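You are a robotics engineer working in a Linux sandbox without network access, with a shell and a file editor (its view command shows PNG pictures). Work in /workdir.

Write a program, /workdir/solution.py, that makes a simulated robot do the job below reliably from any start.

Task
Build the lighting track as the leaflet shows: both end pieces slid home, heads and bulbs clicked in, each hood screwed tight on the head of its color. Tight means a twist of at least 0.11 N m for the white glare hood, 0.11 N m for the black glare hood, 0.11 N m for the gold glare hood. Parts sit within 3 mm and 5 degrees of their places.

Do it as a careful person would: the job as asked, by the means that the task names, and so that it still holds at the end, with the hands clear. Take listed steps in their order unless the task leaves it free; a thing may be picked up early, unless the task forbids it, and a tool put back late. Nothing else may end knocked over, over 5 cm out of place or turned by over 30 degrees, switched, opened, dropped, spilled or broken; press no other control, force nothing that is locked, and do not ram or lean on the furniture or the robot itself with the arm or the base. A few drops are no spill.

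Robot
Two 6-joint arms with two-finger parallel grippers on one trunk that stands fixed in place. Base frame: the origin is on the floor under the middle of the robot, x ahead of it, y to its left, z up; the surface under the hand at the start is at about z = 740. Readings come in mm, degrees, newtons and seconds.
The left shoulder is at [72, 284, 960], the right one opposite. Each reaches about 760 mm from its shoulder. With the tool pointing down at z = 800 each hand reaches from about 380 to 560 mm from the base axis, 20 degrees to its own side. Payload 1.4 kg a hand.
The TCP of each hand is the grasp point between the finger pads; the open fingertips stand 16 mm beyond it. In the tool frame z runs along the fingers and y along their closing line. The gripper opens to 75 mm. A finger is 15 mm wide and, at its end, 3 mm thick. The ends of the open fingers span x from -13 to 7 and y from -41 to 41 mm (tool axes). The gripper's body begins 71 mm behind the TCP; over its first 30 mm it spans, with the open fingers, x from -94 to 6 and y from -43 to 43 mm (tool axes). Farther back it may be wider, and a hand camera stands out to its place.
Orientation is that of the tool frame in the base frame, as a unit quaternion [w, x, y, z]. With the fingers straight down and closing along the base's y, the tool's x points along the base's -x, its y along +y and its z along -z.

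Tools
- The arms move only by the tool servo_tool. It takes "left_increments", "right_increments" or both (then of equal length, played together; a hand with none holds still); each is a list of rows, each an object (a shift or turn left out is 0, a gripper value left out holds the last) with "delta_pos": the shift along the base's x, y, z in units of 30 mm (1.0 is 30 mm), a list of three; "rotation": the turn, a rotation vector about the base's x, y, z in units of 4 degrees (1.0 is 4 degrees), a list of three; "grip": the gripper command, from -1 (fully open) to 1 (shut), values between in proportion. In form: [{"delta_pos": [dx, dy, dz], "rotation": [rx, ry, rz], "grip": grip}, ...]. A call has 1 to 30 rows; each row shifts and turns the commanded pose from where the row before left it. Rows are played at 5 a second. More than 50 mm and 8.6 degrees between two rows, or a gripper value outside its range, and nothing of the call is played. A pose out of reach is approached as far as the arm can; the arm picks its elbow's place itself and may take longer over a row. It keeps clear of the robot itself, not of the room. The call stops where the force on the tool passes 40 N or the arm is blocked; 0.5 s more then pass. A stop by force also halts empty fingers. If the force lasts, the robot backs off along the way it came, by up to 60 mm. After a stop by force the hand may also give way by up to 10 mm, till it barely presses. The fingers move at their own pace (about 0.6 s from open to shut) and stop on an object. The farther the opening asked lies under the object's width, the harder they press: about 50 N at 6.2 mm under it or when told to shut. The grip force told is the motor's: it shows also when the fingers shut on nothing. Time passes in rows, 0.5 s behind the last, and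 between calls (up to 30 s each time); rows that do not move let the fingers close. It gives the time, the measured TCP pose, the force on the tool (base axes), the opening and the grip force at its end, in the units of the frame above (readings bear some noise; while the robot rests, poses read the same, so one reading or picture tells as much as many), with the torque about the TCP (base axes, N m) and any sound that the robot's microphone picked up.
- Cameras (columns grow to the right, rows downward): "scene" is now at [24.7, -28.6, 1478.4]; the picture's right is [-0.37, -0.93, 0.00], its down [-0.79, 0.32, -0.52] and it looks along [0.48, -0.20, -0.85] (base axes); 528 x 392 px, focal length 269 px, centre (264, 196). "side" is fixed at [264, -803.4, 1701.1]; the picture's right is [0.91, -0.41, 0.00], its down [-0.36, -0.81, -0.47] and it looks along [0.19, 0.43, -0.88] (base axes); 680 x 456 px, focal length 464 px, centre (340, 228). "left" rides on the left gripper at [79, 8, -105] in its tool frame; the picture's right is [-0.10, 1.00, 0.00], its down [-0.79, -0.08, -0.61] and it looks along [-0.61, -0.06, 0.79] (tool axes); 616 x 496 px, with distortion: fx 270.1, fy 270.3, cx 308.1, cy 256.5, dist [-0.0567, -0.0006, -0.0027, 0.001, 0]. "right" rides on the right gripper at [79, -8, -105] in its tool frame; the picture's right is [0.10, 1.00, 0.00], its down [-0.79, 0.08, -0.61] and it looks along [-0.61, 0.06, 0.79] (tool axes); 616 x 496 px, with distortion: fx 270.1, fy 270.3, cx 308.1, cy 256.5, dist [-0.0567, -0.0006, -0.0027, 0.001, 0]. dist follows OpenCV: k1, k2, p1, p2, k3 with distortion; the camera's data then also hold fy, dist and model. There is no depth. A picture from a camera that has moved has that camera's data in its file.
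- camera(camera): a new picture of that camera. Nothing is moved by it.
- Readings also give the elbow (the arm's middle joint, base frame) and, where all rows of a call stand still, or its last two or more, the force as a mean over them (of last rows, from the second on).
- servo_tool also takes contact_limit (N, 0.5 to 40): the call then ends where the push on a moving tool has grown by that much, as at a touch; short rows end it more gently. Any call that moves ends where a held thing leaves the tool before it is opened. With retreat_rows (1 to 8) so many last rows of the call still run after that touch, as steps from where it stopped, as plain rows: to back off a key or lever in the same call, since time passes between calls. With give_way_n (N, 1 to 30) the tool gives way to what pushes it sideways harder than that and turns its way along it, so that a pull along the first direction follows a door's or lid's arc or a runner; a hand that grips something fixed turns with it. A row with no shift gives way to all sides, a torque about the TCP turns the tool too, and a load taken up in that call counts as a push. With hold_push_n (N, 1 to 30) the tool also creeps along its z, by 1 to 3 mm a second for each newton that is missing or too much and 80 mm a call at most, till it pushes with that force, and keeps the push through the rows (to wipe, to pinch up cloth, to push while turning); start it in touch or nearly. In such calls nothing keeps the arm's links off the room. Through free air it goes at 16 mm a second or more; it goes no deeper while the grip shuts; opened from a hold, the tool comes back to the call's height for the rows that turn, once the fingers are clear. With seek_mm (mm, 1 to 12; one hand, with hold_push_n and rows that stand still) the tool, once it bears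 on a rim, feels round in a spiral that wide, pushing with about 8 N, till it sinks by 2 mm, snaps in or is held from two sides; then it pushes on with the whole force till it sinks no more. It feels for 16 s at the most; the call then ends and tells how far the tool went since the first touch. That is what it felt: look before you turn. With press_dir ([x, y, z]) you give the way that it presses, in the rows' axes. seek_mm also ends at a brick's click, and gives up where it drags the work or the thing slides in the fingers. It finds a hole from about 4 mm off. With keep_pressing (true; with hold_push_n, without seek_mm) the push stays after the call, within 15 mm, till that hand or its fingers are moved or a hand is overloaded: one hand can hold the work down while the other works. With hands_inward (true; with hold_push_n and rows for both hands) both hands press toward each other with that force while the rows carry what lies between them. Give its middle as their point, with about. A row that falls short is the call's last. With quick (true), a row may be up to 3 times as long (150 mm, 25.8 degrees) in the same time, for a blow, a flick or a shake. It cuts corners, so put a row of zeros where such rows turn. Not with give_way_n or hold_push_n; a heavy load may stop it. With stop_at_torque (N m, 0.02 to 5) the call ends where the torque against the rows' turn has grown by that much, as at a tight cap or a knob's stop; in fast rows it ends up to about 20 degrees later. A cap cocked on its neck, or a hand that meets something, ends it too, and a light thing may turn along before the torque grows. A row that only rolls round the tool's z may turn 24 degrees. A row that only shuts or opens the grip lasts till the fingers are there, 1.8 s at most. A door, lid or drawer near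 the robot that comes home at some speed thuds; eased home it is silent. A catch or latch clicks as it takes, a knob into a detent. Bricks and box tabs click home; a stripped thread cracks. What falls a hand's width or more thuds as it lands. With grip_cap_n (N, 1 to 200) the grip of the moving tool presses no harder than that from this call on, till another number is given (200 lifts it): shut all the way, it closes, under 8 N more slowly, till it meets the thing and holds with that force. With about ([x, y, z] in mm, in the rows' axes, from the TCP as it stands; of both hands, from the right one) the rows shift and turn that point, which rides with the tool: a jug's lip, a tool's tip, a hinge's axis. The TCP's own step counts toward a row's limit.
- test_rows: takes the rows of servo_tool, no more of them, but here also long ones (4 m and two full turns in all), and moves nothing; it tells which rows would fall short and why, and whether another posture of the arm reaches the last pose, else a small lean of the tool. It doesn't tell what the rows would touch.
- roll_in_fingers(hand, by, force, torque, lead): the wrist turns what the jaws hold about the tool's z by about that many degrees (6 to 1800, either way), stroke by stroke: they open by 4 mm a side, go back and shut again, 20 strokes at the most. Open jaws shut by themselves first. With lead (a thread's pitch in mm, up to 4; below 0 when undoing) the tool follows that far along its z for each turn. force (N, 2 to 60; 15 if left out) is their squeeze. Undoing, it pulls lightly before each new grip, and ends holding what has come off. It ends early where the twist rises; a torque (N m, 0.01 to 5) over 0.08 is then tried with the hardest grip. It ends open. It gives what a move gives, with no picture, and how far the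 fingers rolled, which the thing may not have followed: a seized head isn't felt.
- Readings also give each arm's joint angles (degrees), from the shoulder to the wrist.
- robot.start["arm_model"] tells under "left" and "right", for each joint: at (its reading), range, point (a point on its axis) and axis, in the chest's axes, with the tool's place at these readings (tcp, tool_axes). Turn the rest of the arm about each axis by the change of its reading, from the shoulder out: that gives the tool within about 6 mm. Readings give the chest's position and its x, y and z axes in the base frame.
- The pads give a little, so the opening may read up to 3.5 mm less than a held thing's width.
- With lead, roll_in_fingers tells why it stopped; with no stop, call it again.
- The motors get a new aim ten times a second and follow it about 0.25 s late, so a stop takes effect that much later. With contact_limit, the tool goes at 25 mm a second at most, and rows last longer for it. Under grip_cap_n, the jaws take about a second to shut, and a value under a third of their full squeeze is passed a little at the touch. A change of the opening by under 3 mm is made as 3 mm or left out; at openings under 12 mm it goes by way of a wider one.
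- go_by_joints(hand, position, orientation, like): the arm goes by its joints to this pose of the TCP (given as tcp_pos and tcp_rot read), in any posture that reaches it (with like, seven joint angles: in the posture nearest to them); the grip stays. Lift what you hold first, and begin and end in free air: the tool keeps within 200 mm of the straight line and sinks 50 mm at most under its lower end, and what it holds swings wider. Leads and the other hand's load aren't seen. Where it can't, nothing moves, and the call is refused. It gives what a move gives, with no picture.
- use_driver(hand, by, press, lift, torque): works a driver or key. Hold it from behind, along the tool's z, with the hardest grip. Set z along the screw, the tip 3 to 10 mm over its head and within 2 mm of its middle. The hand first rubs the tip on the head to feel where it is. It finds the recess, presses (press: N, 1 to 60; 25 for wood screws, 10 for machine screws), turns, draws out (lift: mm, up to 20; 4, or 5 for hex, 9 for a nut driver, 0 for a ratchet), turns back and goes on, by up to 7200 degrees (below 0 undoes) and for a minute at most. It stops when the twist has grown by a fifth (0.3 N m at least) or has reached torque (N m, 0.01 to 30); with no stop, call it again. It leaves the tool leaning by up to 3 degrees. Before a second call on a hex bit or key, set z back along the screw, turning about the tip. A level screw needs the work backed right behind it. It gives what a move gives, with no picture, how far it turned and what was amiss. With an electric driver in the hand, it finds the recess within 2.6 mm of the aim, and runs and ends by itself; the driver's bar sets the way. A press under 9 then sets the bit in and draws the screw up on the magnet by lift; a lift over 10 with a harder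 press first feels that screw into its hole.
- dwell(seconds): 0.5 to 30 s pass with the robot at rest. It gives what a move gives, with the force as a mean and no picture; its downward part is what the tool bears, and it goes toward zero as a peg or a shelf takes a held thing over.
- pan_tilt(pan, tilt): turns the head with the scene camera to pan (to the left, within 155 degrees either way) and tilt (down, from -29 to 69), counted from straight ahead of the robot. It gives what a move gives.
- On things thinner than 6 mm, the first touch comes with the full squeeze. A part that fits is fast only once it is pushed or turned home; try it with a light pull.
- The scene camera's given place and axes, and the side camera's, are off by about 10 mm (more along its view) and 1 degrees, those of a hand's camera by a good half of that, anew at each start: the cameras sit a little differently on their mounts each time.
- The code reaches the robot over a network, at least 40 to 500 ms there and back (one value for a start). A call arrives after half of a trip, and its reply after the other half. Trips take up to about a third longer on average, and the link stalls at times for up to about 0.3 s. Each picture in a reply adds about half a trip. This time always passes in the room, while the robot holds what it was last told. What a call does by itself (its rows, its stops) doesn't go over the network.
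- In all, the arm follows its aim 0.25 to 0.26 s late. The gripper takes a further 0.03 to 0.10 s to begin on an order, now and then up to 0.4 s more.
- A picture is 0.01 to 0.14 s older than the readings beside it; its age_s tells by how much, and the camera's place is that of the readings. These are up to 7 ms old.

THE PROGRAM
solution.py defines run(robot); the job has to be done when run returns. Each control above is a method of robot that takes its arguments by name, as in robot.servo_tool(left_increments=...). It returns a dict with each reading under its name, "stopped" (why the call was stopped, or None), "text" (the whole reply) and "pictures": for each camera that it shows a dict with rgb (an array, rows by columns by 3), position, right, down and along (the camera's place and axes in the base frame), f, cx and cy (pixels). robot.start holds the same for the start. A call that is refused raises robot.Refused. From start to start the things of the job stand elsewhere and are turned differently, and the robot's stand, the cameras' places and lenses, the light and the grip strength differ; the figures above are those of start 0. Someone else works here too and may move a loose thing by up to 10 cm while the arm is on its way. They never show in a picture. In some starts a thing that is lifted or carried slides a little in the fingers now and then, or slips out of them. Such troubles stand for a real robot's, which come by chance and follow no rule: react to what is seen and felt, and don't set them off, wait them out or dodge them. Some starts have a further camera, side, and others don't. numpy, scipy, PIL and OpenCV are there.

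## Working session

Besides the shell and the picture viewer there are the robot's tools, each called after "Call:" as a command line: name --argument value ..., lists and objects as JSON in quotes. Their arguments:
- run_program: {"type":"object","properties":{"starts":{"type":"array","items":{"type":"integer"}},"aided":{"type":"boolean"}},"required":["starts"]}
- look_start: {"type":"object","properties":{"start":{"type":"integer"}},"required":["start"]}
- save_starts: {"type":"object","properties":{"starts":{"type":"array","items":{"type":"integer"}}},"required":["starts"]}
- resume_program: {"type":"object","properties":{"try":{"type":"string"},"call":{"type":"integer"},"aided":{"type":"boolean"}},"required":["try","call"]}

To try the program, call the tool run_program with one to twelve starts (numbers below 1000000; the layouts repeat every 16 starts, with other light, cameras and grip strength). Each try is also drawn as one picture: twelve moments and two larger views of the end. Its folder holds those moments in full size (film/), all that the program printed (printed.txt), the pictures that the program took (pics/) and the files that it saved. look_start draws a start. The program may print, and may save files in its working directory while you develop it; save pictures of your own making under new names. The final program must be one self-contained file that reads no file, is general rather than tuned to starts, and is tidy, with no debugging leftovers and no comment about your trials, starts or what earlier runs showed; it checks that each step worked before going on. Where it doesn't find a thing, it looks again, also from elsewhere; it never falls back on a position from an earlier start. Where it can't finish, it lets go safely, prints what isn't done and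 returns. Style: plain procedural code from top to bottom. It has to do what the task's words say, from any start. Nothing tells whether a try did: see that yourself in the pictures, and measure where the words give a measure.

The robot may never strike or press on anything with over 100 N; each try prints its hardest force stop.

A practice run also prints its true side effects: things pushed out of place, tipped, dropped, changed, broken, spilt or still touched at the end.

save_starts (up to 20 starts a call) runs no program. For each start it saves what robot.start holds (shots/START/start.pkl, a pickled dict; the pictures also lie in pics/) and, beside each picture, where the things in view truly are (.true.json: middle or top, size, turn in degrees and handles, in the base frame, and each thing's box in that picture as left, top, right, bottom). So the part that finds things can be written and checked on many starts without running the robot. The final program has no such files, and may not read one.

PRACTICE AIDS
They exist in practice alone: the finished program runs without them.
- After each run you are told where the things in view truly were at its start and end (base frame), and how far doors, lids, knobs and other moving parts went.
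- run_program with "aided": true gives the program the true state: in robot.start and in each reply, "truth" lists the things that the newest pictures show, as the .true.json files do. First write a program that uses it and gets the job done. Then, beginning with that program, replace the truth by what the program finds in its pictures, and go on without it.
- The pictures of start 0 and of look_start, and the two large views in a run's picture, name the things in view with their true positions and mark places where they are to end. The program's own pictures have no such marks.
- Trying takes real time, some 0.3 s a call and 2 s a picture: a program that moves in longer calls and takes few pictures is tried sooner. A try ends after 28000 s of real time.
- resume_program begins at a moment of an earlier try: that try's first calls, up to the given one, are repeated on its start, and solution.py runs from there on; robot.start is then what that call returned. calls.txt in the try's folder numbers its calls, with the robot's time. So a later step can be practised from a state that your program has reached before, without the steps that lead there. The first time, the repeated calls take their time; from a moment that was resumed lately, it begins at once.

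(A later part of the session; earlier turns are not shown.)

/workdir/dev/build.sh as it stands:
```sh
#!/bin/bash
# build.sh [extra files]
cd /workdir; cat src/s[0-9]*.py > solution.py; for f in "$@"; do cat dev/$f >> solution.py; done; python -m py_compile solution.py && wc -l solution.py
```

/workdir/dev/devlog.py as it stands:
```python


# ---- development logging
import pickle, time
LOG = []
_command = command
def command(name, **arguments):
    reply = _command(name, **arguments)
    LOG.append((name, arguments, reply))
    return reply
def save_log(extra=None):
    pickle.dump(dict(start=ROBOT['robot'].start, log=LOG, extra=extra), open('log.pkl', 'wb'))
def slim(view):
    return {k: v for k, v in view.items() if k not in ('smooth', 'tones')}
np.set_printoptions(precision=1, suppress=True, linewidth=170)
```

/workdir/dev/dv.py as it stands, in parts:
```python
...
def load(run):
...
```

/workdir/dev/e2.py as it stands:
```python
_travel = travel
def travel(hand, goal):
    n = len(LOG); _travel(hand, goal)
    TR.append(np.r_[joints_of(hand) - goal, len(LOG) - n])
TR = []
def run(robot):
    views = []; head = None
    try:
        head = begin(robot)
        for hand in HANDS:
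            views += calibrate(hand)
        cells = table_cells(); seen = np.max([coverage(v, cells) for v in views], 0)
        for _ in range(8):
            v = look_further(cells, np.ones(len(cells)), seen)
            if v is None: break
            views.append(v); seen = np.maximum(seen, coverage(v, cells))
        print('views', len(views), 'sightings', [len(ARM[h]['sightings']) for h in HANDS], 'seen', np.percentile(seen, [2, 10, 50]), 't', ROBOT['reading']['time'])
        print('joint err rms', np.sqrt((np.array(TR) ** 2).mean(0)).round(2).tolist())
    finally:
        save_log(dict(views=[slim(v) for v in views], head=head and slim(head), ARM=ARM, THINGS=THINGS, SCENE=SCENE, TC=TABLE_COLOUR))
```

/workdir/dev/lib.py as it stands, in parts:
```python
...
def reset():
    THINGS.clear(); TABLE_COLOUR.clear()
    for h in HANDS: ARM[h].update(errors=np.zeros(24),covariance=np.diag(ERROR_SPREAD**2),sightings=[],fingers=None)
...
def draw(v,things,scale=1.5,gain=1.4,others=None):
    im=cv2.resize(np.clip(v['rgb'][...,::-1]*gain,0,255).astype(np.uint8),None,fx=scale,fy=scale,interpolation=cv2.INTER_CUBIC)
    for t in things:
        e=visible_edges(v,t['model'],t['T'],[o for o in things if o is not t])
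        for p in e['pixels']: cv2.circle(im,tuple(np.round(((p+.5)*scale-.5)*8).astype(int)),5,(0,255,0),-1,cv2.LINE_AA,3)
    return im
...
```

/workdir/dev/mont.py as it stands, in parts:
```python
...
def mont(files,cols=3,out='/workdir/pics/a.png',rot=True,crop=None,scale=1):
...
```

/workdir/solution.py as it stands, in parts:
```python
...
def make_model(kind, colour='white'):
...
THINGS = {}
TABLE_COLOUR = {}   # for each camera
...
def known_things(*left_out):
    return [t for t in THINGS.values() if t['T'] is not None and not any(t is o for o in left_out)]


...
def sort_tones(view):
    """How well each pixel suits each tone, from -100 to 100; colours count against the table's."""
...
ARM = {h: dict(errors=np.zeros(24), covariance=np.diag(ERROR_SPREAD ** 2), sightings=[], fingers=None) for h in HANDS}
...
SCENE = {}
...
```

Call:
run_program --starts '[0,1,2,4,5,7,8,9,10,11,12,13]' --aided true

```text
start 0: the program ran to its end; ended at 145 s after 56 calls; force stops 0; side effects: none; picture: runs/007_start0/film.png
truly, at the start (base frame, mm): power feed middle [280.0, -79.0, 753.0], turned 136.0 degrees; end cap middle [605.0, -658.0, 753.0], turned 122.0 degrees; white track head middle [379.0, -250.0, 766.0], turned -128.0 degrees; black track head middle [663.0, -86.0, 766.0], turned -49.0 degrees; gold track head middle [554.0, 172.0, 769.0], turned 137.0 degrees; spot bulb middle [570.0, -255.0, 765.0], turned 7.0 degrees; spot bulb middle [699.0, -237.0, 765.0], turned 111.0 degrees; spot bulb middle [325.0, -575.0, 765.0], turned 64.0 degrees; white glare hood middle [511.0, -670.0, 763.0], turned -12.0 degrees; black glare hood middle [666.0, -425.0, 763.0], turned -151.0 degrees; gold glare hood middle [285.0, -682.0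, 763.0], turned -23.0 degrees; head block middle [554.0, -10.0, 751.0], turned -93.0 degrees
truly, at the end (base frame, mm): power feed middle [280.0, -79.0, 753.0], turned 136.0 degrees; end cap middle [605.0, -658.0, 753.0], turned 122.0 degrees; white track head middle [379.0, -250.0, 766.0], turned -128.0 degrees; black track head middle [663.0, -86.0, 766.0], turned -49.0 degrees; gold track head middle [554.0, 172.0, 769.0], turned 137.0 degrees; spot bulb middle [570.0, -255.0, 765.0], turned 7.0 degrees; spot bulb middle [699.0, -237.0, 765.0], turned 111.0 degrees; spot bulb middle [325.0, -575.0, 765.0], turned 64.0 degrees; white glare hood middle [511.0, -670.0, 763.0], turned -12.0 degrees; black glare hood middle [666.0, -425.0, 763.0], turned -151.0 degrees; gold glare hood middle [285.0, -682.0, 763.0], turned -23.0 degrees; bulb block middle [558.0, -415.0, 751.0], turned -90.0 degrees; head block middle [554.0, -10.0, 751.0], turned -93.0 degrees; leaflet middle [848.0, -291.0, 873.0], turned -91.0 degrees
views 22 sightings [7, 7] seen [0.5 0.8 1. ] t 144.4
joint err rms [0.19, 0.42, 0.61, 0.39, 0.31, 0.29, 1.32]

start 1: the program ran to its end; ended at 143 s after 55 calls; force stops 0; side effects: none; picture: runs/007_start1/film.png
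truly, at the start (base frame, mm): power feed middle [322.0, -56.0, 753.0], turned -88.0 degrees; end cap middle [418.0, -24.0, 753.0], turned 97.0 degrees; white track head middle [408.0, 287.0, 766.0], turned -125.0 degrees; black track head middle [660.0, 369.0, 769.0], turned 97.0 degrees; gold track head middle [555.0, 242.0, 766.0], turned 166.0 degrees; spot bulb middle [726.0, -80.0, 765.0], turned -12.0 degrees; spot bulb middle [662.0, -202.0, 765.0], turned -144.0 degrees; spot bulb middle [611.0, -23.0, 765.0], turned 30.0 degrees; white glare hood middle [562.0, -448.0, 763.0], turned 1.0 degrees; black glare hood middle [596.0, -563.0, 763.0], turned -160.0 degrees; gold glare hood middle [440.0, -460.0, 763.0], turned -157.0 degrees; bulb block middle [608.0, -215.0, 751.0], turned -90.0 degrees
truly, at the end (base frame, mm): power feed middle [322.0, -56.0, 753.0], turned -88.0 degrees; end cap middle [418.0, -24.0, 753.0], turned 97.0 degrees; white track head middle [408.0, 287.0, 766.0], turned -125.0 degrees; black track head middle [660.0, 369.0, 769.0], turned 97.0 degrees; gold track head middle [555.0, 242.0, 766.0], turned 166.0 degrees; spot bulb middle [726.0, -80.0, 765.0], turned -12.0 degrees; spot bulb middle [662.0, -202.0, 765.0], turned -144.0 degrees; spot bulb middle [611.0, -23.0, 765.0], turned 30.0 degrees; white glare hood middle [562.0, -448.0, 763.0], turned 1.0 degrees; black glare hood middle [596.0, -563.0, 763.0], turned -160.0 degrees; gold glare hood middle [440.0, -460.0, 763.0], turned -157.0 degrees; head block middle [671.0, 196.0, 751.0], turned -76.0 degrees
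views 22 sightings [7, 7] seen [0.6 0.8 1. ] t 142.6
joint err rms [0.09, 0.22, 0.38, 0.29, 0.26, 0.16, 1.24]

start 2: the program ran to its end; ended at 161 s after 58 calls; force stops 0; side effects: none; picture: runs/007_start2/film.png
truly, at the start (base frame, mm): power feed middle [372.0, 340.0, 753.0], turned 170.0 degrees; end cap middle [367.0, -222.0, 753.0], turned -163.0 degrees; white track head middle [382.0, 169.0, 768.0], turned 85.0 degrees; black track head middle [523.0, 0.0, 768.0], turned 1.0 degrees; gold track head middle [600.0, 290.0, 776.0], turned 61.0 degrees; spot bulb middle [687.0, -246.0, 759.0], turned -99.0 degrees; spot bulb middle [590.0, -529.0, 765.0], turned -11.0 degrees; spot bulb middle [291.0, -215.0, 765.0], turned 10.0 degrees; white glare hood middle [664.0, -380.0, 763.0], turned -88.0 degrees; black glare hood middle [539.0, -429.0, 763.0], turned -97.0 degrees; gold glare hood middle [329.0, -574.0, 763.0], turned -130.0 degrees; head block middle [561.0, 190.0, 751.0], turned -90.0 degrees
truly, at the end (base frame, mm): power feed middle [372.0, 340.0, 753.0], turned 170.0 degrees; end cap middle [367.0, -222.0, 753.0], turned -163.0 degrees; white track head middle [382.0, 169.0, 768.0], turned 85.0 degrees; black track head middle [523.0, 0.0, 768.0], turned 1.0 degrees; gold track head middle [600.0, 290.0, 776.0], turned 61.0 degrees; spot bulb middle [687.0, -246.0, 759.0], turned -99.0 degrees; spot bulb middle [590.0, -529.0, 765.0], turned -11.0 degrees; spot bulb middle [291.0, -215.0, 765.0], turned 10.0 degrees; white glare hood middle [664.0, -380.0, 763.0], turned -88.0 degrees; black glare hood middle [539.0, -429.0, 763.0], turned -97.0 degrees; gold glare hood middle [329.0, -574.0, 763.0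], turned -130.0 degrees; head block middle [561.0, 190.0, 751.0], turned -90.0 degrees; leaflet middle [820.0, 32.0, 873.0], turned -102.0 degrees
views 22 sightings [7, 7] seen [0.4 0.8 1. ] t 160.2
joint err rms [0.18, 0.44, 0.66, 0.52, 0.4, 0.35, 1.45]

start 4: the program ran to its end; ended at 143 s after 59 calls; force stops 0; side effects: none; picture: runs/007_start4/film.png
truly, at the start (base frame, mm): power feed middle [225.0, 49.0, 753.0], turned 122.0 degrees; end cap middle [241.0, -472.0, 753.0], turned -120.0 degrees; white track head middle [475.0, 325.0, 766.0], turned 100.0 degrees; black track head middle [403.0, 218.0, 766.0], turned 44.0 degrees; gold track head middle [487.0, -39.0, 769.0], turned 15.0 degrees; spot bulb middle [622.0, 49.0, 765.0], turned -131.0 degrees; spot bulb middle [315.0, -225.0, 765.0], turned 151.0 degrees; spot bulb middle [409.0, -507.0, 765.0], turned 38.0 degrees; white glare hood middle [610.0, -488.0, 763.0], turned 139.0 degrees; black glare hood middle [501.0, -537.0, 763.0], turned -104.0 degrees; gold glare hood middle [498.0, -450.0, 763.0], turned -10.0 degrees; head block middle [511.0, 140.0, 751.0], turned -90.0 degrees
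truly, at the end (base frame, mm): power feed middle [225.0, 49.0, 753.0], turned 122.0 degrees; end cap middle [241.0, -472.0, 753.0], turned -120.0 degrees; white track head middle [475.0, 325.0, 766.0], turned 100.0 degrees; black track head middle [403.0, 218.0, 766.0], turned 44.0 degrees; gold track head middle [487.0, -39.0, 769.0], turned 15.0 degrees; spot bulb middle [622.0, 49.0, 765.0], turned -131.0 degrees; spot bulb middle [315.0, -225.0, 765.0], turned 151.0 degrees; spot bulb middle [409.0, -507.0, 765.0], turned 38.0 degrees; white glare hood middle [610.0, -488.0, 763.0], turned 139.0 degrees; black glare hood middle [501.0, -537.0, 763.0], turned -104.0 degrees; gold glare hood middle [498.0, -450.0, 763.0], turned -10.0 degrees; bulb block middle [508.0, -265.0, 751.0], turned -90.0 degrees; leaflet middle [789.0, -177.0, 873.0], turned -85.0 degrees; head block middle [511.0, 140.0, 751.0], turned -90.0 degrees
views 22 sightings [7, 7] seen [0.5 0.8 1. ] t 142.8
joint err rms [0.27, 0.55, 0.91, 0.67, 0.5, 0.37, 1.47]

start 5: the program ran to its end; ended at 145 s after 56 calls; force stops 0; side effects: none; picture: runs/007_start5/film.png
truly, at the start (base frame, mm): power feed middle [364.0, 546.0, 753.0], turned 119.0 degrees; end cap middle [362.0, -202.0, 753.0], turned -61.0 degrees; white track head middle [334.0, 260.0, 768.0], turned 98.0 degrees; black track head middle [385.0, 404.0, 778.0], turned 180.0 degrees; gold track head middle [641.0, 473.0, 766.0], turned -6.0 degrees; spot bulb middle [517.0, 228.0, 765.0], turned 152.0 degrees; spot bulb middle [612.0, 195.0, 765.0], turned -147.0 degrees; spot bulb middle [292.0, -285.0, 765.0], turned 59.0 degrees; white glare hood middle [490.0, -291.0, 763.0], turned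 36.0 degrees; black glare hood middle [625.0, -159.0, 763.0], turned 124.0 degrees; gold glare hood middle [267.0, 120.0, 763.0], turned -51.0 degrees; head block middle [574.0, 453.0, 751.0], turned -89.0 degrees; bulb block middle [508.0, 35.0, 751.0], turned -90.0 degrees
truly, at the end (base frame, mm): power feed middle [364.0, 546.0, 753.0], turned 119.0 degrees; end cap middle [362.0, -202.0, 753.0], turned -61.0 degrees; white track head middle [334.0, 260.0, 768.0], turned 98.0 degrees; black track head middle [385.0, 404.0, 778.0], turned 180.0 degrees; gold track head middle [641.0, 473.0, 766.0], turned -6.0 degrees; spot bulb middle [517.0, 228.0, 765.0], turned 152.0 degrees; spot bulb middle [612.0, 195.0, 765.0], turned -147.0 degrees; spot bulb middle [292.0, -285.0, 765.0], turned 59.0 degrees; white glare hood middle [490.0, -291.0, 763.0], turned 36.0 degrees; black glare hood middle [625.0, -159.0, 763.0], turned 124.0 degrees; gold glare hood middle [267.0, 120.0, 763.0], turned -51.0 degrees; head block middle [574.0, 453.0, 751.0], turned -89.0 degrees; leaflet middle [798.0, 157.0, 873.0], turned -94.0 degrees; bulb block middle [508.0, 35.0, 751.0], turned -90.0 degrees
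views 22 sightings [7, 7] seen [0.4 0.7 1. ] t 145.2
joint err rms [0.21, 0.45, 0.81, 0.7, 0.42, 0.43, 1.38]

start 7: the program ran to its end; ended at 147 s after 56 calls; force stops 0; side effects: none; picture: runs/007_start7/film.png
truly, at the start (base frame, mm): power feed middle [286.0, 363.0, 753.0], turned -108.0 degrees; end cap middle [245.0, -81.0, 753.0], turned 90.0 degrees; white track head middle [534.0, 306.0, 772.0], turned 49.0 degrees; black track head middle [475.0, 451.0, 780.0], turned 158.0 degrees; gold track head middle [509.0, 658.0, 769.0], turned 173.0 degrees; spot bulb middle [553.0, -74.0, 765.0], turned 106.0 degrees; spot bulb middle [367.0, 287.0, 765.0], turned -61.0 degrees; spot bulb middle [304.0, 117.0, 765.0], turned -80.0 degrees; white glare hood middle [646.0, -75.0, 763.0], turned 69.0 degrees; black glare hood middle [634.0, -278.0, 763.0], turned -85.0 degrees; gold glare hood middle [545.0, -202.0, 763.0], turned 120.0 degrees
truly, at the end (base frame, mm): power feed middle [286.0, 363.0, 753.0], turned -108.0 degrees; end cap middle [245.0, -81.0, 753.0], turned 90.0 degrees; white track head middle [534.0, 306.0, 772.0], turned 49.0 degrees; black track head middle [475.0, 451.0, 780.0], turned 158.0 degrees; gold track head middle [509.0, 658.0, 769.0], turned 173.0 degrees; spot bulb middle [553.0, -74.0, 765.0], turned 106.0 degrees; spot bulb middle [367.0, 287.0, 765.0], turned -61.0 degrees; spot bulb middle [304.0, 117.0, 765.0], turned -80.0 degrees; white glare hood middle [646.0, -75.0, 763.0], turned 69.0 degrees; black glare hood middle [634.0, -278.0, 763.0], turned -85.0 degrees; gold glare hood middle [545.0, -202.0, 763.0], turned 120.0 degrees; bulb block middle [558.0, 85.0, 751.0],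 turned -90.0 degrees; leaflet middle [744.0, 214.0, 873.0], turned -82.0 degrees; head block middle [561.0, 490.0, 751.0], turned -90.0 degrees
views 22 sightings [7, 7] seen [0.7 0.9 1. ] t 146.7
joint err rms [0.23, 0.51, 0.77, 0.55, 0.43, 0.37, 1.31]

start 8: the program ran to its end; ended at 184 s after 69 calls; force stops 0; side effects: none; picture: runs/007_start8/film.png
truly, at the start (base frame, mm): power feed middle [387.0, 462.0, 753.0], turned 83.0 degrees; end cap middle [745.0, -94.0, 753.0], turned -12.0 degrees; white track head middle [469.0, 198.0, 766.0], turned 40.0 degrees; black track head middle [465.0, 335.0, 766.0], turned -24.0 degrees; gold track head middle [546.0, 287.0, 777.0], turned 89.0 degrees; spot bulb middle [513.0, -185.0, 765.0], turned 167.0 degrees; spot bulb middle [507.0, 63.0, 765.0], turned -32.0 degrees; spot bulb middle [776.0, -358.0, 765.0], turned -143.0 degrees; white glare hood middle [457.0, -340.0, 763.0], turned 117.0 degrees; black glare hood middle [700.0, 57.0, 763.0], turned 5.0 degrees; gold glare hood middle [515.0, -478.0, 763.0], turned -146.0 degrees; head block middle [661.0, 290.0, 751.0], turned -90.0 degrees
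truly, at the end (base frame, mm): power feed middle [387.0, 462.0, 753.0], turned 83.0 degrees; end cap middle [745.0, -94.0, 753.0], turned -12.0 degrees; white track head middle [469.0, 198.0, 766.0], turned 40.0 degrees; black track head middle [465.0, 335.0, 766.0], turned -24.0 degrees; gold track head middle [546.0, 287.0, 777.0], turned 89.0 degrees; spot bulb middle [513.0, -185.0, 765.0], turned 167.0 degrees; spot bulb middle [507.0, 63.0, 765.0], turned -32.0 degrees; spot bulb middle [776.0, -358.0, 765.0], turned -143.0 degrees; white glare hood middle [457.0, -340.0, 763.0], turned 117.0 degrees; black glare hood middle [700.0, 57.0, 763.0], turned 5.0 degrees; gold glare hood middle [515.0, -478.0, 763.0], turned -146.0 degrees
views 27 sightings [3, 7] seen [0.6 0.8 1. ] t 183.4
joint err rms [0.13, 0.4, 0.63, 0.47, 0.28, 0.3, 1.34]

start 9: the program ran to its end; ended at 151 s after 55 calls; force stops 0; side effects: none; picture: runs/007_start9/film.png
truly, at the start (base frame, mm): power feed middle [499.0, 796.0, 753.0], turned -18.0 degrees; end cap middle [510.0, 41.0, 753.0], turned -141.0 degrees; white track head middle [525.0, 424.0, 766.0], turned -112.0 degrees; black track head middle [613.0, 592.0, 766.0], turned -36.0 degrees; gold track head middle [310.0, 738.0, 766.0], turned -86.0 degrees; spot bulb middle [300.0, 515.0, 765.0], turned 57.0 degrees; spot bulb middle [256.0, 268.0, 765.0], turned -22.0 degrees; spot bulb middle [594.0, 331.0, 765.0], turned -109.0 degrees; white glare hood middle [606.0, 184.0, 763.0], turned -58.0 degrees; black glare hood middle [238.0, 166.0, 763.0], turned -36.0 degrees; gold glare hood middle [534.0, -130.0, 763.0], turned 76.0 degrees; bulb block middle [508.0, 235.0, 751.0],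 turned -90.0 degrees
truly, at the end (base frame, mm): power feed middle [499.0, 796.0, 753.0], turned -18.0 degrees; end cap middle [510.0, 41.0, 753.0], turned -141.0 degrees; white track head middle [525.0, 424.0, 766.0], turned -112.0 degrees; black track head middle [613.0, 592.0, 766.0], turned -36.0 degrees; gold track head middle [310.0, 738.0, 766.0], turned -86.0 degrees; spot bulb middle [300.0, 515.0, 765.0], turned 57.0 degrees; spot bulb middle [256.0, 268.0, 765.0], turned -22.0 degrees; spot bulb middle [594.0, 331.0, 765.0], turned -109.0 degrees; white glare hood middle [606.0, 184.0, 763.0], turned -58.0 degrees; black glare hood middle [238.0, 166.0, 763.0], turned -36.0 degrees; gold glare hood middle [534.0, -130.0, 763.0], turned 76.0 degrees
views 22 sightings [7, 7] seen [0.6 0.8 1. ] t 150.0
joint err rms [0.21, 0.42, 0.61, 0.45, 0.34, 0.35, 1.28]

start 10: the program ran to its end; ended at 163 s after 55 calls; force stops 0; side effects: none; picture: runs/007_start10/film.png
truly, at the start (base frame, mm): power feed middle [220.0, 436.0, 753.0], turned 8.0 degrees; end cap middle [356.0, -64.0, 753.0], turned -49.0 degrees; white track head middle [330.0, 218.0, 766.0], turned -150.0 degrees; black track head middle [595.0, 501.0, 766.0], turned -21.0 degrees; gold track head middle [353.0, 705.0, 766.0], turned -137.0 degrees; spot bulb middle [597.0, 220.0, 765.0], turned -138.0 degrees; spot bulb middle [502.0, 358.0, 765.0], turned -91.0 degrees; spot bulb middle [213.0, 185.0, 765.0], turned -154.0 degrees; white glare hood middle [532.0, -187.0, 763.0], turned 55.0 degrees; black glare hood middle [607.0, -69.0, 763.0], turned 66.0 degrees; gold glare hood middle [342.0, -214.0, 763.0], turned 120.0 degrees; bulb block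 middle [540.0, 206.0, 751.0], turned -87.0 degrees; head block middle [511.0, 540.0, 751.0], turned -90.0 degrees
truly, at the end (base frame, mm): power feed middle [220.0, 436.0, 753.0], turned 8.0 degrees; end cap middle [356.0, -64.0, 753.0], turned -49.0 degrees; white track head middle [330.0, 218.0, 766.0], turned -150.0 degrees; black track head middle [595.0, 501.0, 766.0], turned -21.0 degrees; gold track head middle [353.0, 705.0, 766.0], turned -137.0 degrees; spot bulb middle [597.0, 220.0, 765.0], turned -138.0 degrees; spot bulb middle [502.0, 358.0, 765.0], turned -91.0 degrees; spot bulb middle [213.0, 185.0, 765.0], turned -154.0 degrees; white glare hood middle [532.0, -187.0, 763.0], turned 55.0 degrees; black glare hood middle [607.0, -69.0, 763.0], turned 66.0 degrees; gold glare hood middle [342.0, -214.0, 763.0], turned 120.0 degrees; head block middle [511.0, 540.0, 751.0], turned -90.0 degrees; bulb block middle [540.0, 206.0, 751.0], turned -87.0 degrees; leaflet middle [788.0, 223.0, 873.0], turned -92.0 degrees
views 22 sightings [7, 7] seen [0.4 0.8 1. ] t 161.9
joint err rms [0.12, 0.3, 0.49, 0.45, 0.25, 0.24, 1.24]

start 11: the program ran to its end; ended at 149 s after 57 calls; force stops 0; side effects: none; picture: runs/007_start11/film.png
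truly, at the start (base frame, mm): power feed middle [343.0, 453.0, 753.0], turned 21.0 degrees; end cap middle [334.0, 12.0, 753.0], turned 113.0 degrees; white track head middle [697.0, 156.0, 766.0], turned -151.0 degrees; black track head middle [422.0, 212.0, 766.0], turned -65.0 degrees; gold track head middle [496.0, 419.0, 766.0], turned -36.0 degrees; spot bulb middle [590.0, 91.0, 765.0], turned 170.0 degrees; spot bulb middle [388.0, -231.0, 765.0], turned 13.0 degrees; spot bulb middle [730.0, -225.0, 765.0], turned 12.0 degrees; white glare hood middle [561.0, -279.0, 763.0], turned 55.0 degrees; black glare hood middle [706.0, -83.0, 763.0], turned 124.0 degrees; gold glare hood middle [466.0, -403.0, 763.0], turned -89.0 degrees
truly, at the end (base frame, mm): power feed middle [343.0, 453.0, 753.0], turned 21.0 degrees; end cap middle [334.0, 12.0, 753.0], turned 113.0 degrees; white track head middle [697.0, 156.0, 766.0], turned -151.0 degrees; black track head middle [422.0, 212.0, 766.0], turned -65.0 degrees; gold track head middle [496.0, 419.0, 766.0], turned -36.0 degrees; spot bulb middle [590.0, 91.0, 765.0], turned 170.0 degrees; spot bulb middle [388.0, -231.0, 765.0], turned 13.0 degrees; spot bulb middle [730.0, -225.0, 765.0], turned 12.0 degrees; white glare hood middle [561.0, -279.0, 763.0], turned 55.0 degrees; black glare hood middle [706.0, -83.0, 763.0], turned 124.0 degrees; gold glare hood middle [466.0, -403.0, 763.0], turned -89.0 degrees; head block middle [624.0, 281.0, 751.0], turned -94.0 degrees; bulb block middle [608.0, -65.0, 751.0], turned -90.0 degrees; leaflet middle [899.0, 112.0, 873.0], turned -84.0 degrees
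views 22 sightings [7, 7] seen [0.6 0.9 1. ] t 148.8
joint err rms [0.17, 0.33, 0.55, 0.46, 0.29, 0.39, 1.41]

start 12: the program ran to its end; ended at 138 s after 56 calls; force stops 0; side effects: none; picture: runs/007_start12/film.png
truly, at the start (base frame, mm): power feed middle [227.0, 446.0, 753.0], turned -47.0 degrees; end cap middle [292.0, -231.0, 753.0], turned -80.0 degrees; white track head middle [438.0, 550.0, 766.0], turned 123.0 degrees; black track head middle [348.0, 363.0, 768.0], turned -17.0 degrees; gold track head middle [331.0, 217.0, 767.0], turned -44.0 degrees; spot bulb middle [579.0, 118.0, 765.0], turned 83.0 degrees; spot bulb middle [585.0, 370.0, 765.0], turned -108.0 degrees; spot bulb middle [554.0, -175.0, 765.0], turned 54.0 degrees; white glare hood middle [652.0, -179.0, 763.0], turned -4.0 degrees; black glare hood middle [600.0, -35.0, 763.0], turned 14.0 degrees; gold glare hood middle [381.0, -246.0, 763.0], turned 177.0 degrees; head block middle [498.0, 365.0, 751.0], turned -88.0 degrees
truly, at the end (base frame, mm): power feed middle [227.0, 446.0, 753.0], turned -47.0 degrees; end cap middle [292.0, -231.0, 753.0], turned -80.0 degrees; white track head middle [438.0, 550.0, 766.0], turned 123.0 degrees; black track head middle [348.0, 363.0, 768.0], turned -17.0 degrees; gold track head middle [331.0, 217.0, 767.0], turned -44.0 degrees; spot bulb middle [579.0, 118.0, 765.0], turned 83.0 degrees; spot bulb middle [585.0, 370.0, 765.0], turned -108.0 degrees; spot bulb middle [554.0, -175.0, 765.0], turned 54.0 degrees; white glare hood middle [652.0, -179.0, 763.0], turned -4.0 degrees; black glare hood middle [600.0, -35.0, 763.0], turned 14.0 degrees; gold glare hood middle [381.0, -246.0, 763.0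], turned 177.0 degrees; head block middle [498.0, 365.0, 751.0], turned -88.0 degrees
views 22 sightings [7, 7] seen [0.5 0.7 1. ] t 137.7
joint err rms [0.16, 0.24, 0.37, 0.36, 0.27, 0.24, 1.38]

start 13: the program ran to its end; ended at 141 s after 55 calls; force stops 0; side effects: none; picture: runs/007_start13/film.png
truly, at the start (base frame, mm): power feed middle [463.0, 522.0, 753.0], turned -53.0 degrees; end cap middle [260.0, -162.0, 753.0], turned -37.0 degrees; white track head middle [539.0, 116.0, 771.0], turned 34.0 degrees; black track head middle [644.0, 222.0, 766.0], turned 20.0 degrees; gold track head middle [468.0, 423.0, 766.0], turned -158.0 degrees; spot bulb middle [330.0, 242.0, 765.0], turned 68.0 degrees; spot bulb middle [645.0, -23.0, 765.0], turned -57.0 degrees; spot bulb middle [642.0, -118.0, 765.0], turned 152.0 degrees; white glare hood middle [714.0, -255.0, 763.0], turned 26.0 degrees; black glare hood middle [509.0, -504.0, 763.0], turned 38.0 degrees; gold glare hood middle [308.0, -419.0, 763.0], turned -117.0 degrees; head block middle [561.0, 290.0, 751.0], turned -90.0 degrees
truly, at the end (base frame, mm): power feed middle [463.0, 522.0, 753.0], turned -53.0 degrees; end cap middle [260.0, -162.0, 753.0], turned -37.0 degrees; white track head middle [539.0, 116.0, 771.0], turned 34.0 degrees; black track head middle [644.0, 222.0, 766.0], turned 20.0 degrees; gold track head middle [468.0, 423.0, 766.0], turned -158.0 degrees; spot bulb middle [330.0, 242.0, 765.0], turned 68.0 degrees; spot bulb middle [645.0, -23.0, 765.0], turned -57.0 degrees; spot bulb middle [642.0, -118.0, 765.0], turned 152.0 degrees; white glare hood middle [714.0, -255.0, 763.0], turned 26.0 degrees; black glare hood middle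 [509.0, -504.0, 763.0], turned 38.0 degrees; gold glare hood middle [308.0, -419.0, 763.0], turned -117.0 degrees; head block middle [561.0, 290.0, 751.0], turned -90.0 degrees; leaflet middle [816.0, 67.0, 873.0], turned -86.0 degrees
views 22 sightings [7, 7] seen [0.5 0.8 1. ] t 140.3
joint err rms [0.16, 0.26, 0.47, 0.49, 0.43, 0.4, 1.27]
```

```bash
cd /workdir/dev
cat >> lib.py <<'EOF'
def load_survey(run):
    D=pickle.load(open(f'/workdir/runs/{run}/log.pkl','rb')); E=D['extra']; reset()
    ARM.update(E['ARM']); THINGS.update(E['THINGS']); SCENE.update(E['SCENE']); TABLE_COLOUR.update(E['TC'])
    for t in THINGS.values(): t['model']=make_model(t['kind'],t['colour'])
    for v in E['views']+[E['head']]: sort_tones(v)
    return E['views'],E['head'],D
def truth_of(D):
    out={}
    for rep in [D['start']]+[r for _,_,r in D['log']]:
        for t in rep.get('truth') or []:
            key=t['name'] if 'spot' not in t['name'] else t['name']+str(round(t['centre'][0]/20))+str(round(t['centre'][1]/20))
            out[key]=t
    return list(out.values())
EOF
cat > t8.py <<'EOF'
exec(open('/workdir/dev/lib.py').read())
V,H,D=load_survey('007_start8')
print(ARM['left']['errors'].reshape(4,6),ARM['left']['fingers']['support'])
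used=[s[0] for s in ARM['left']['sightings']]
print([any(abs(v['q']-u).max()<1e-6 for u in used) for v in V[:12]])
mont([draw(v,known_things(),.9) for v in V[:6]],3,rot=False)
EOF
python t8.py
```

```text
[[33.85  7.24 -2.83  0.24 -1.71 -0.61]
 [ 1.39  0.8  -0.09  1.61 -1.34 -0.46]
 [ 0.    0.   -0.01 -0.03 -0.06  0.16]
 [ 3.19  5.34  0.34 -0.43 -0.46 -0.09]] 0.9919354838709677
[False, False, False, False, False, False, False, False, True, True, False, True]
```

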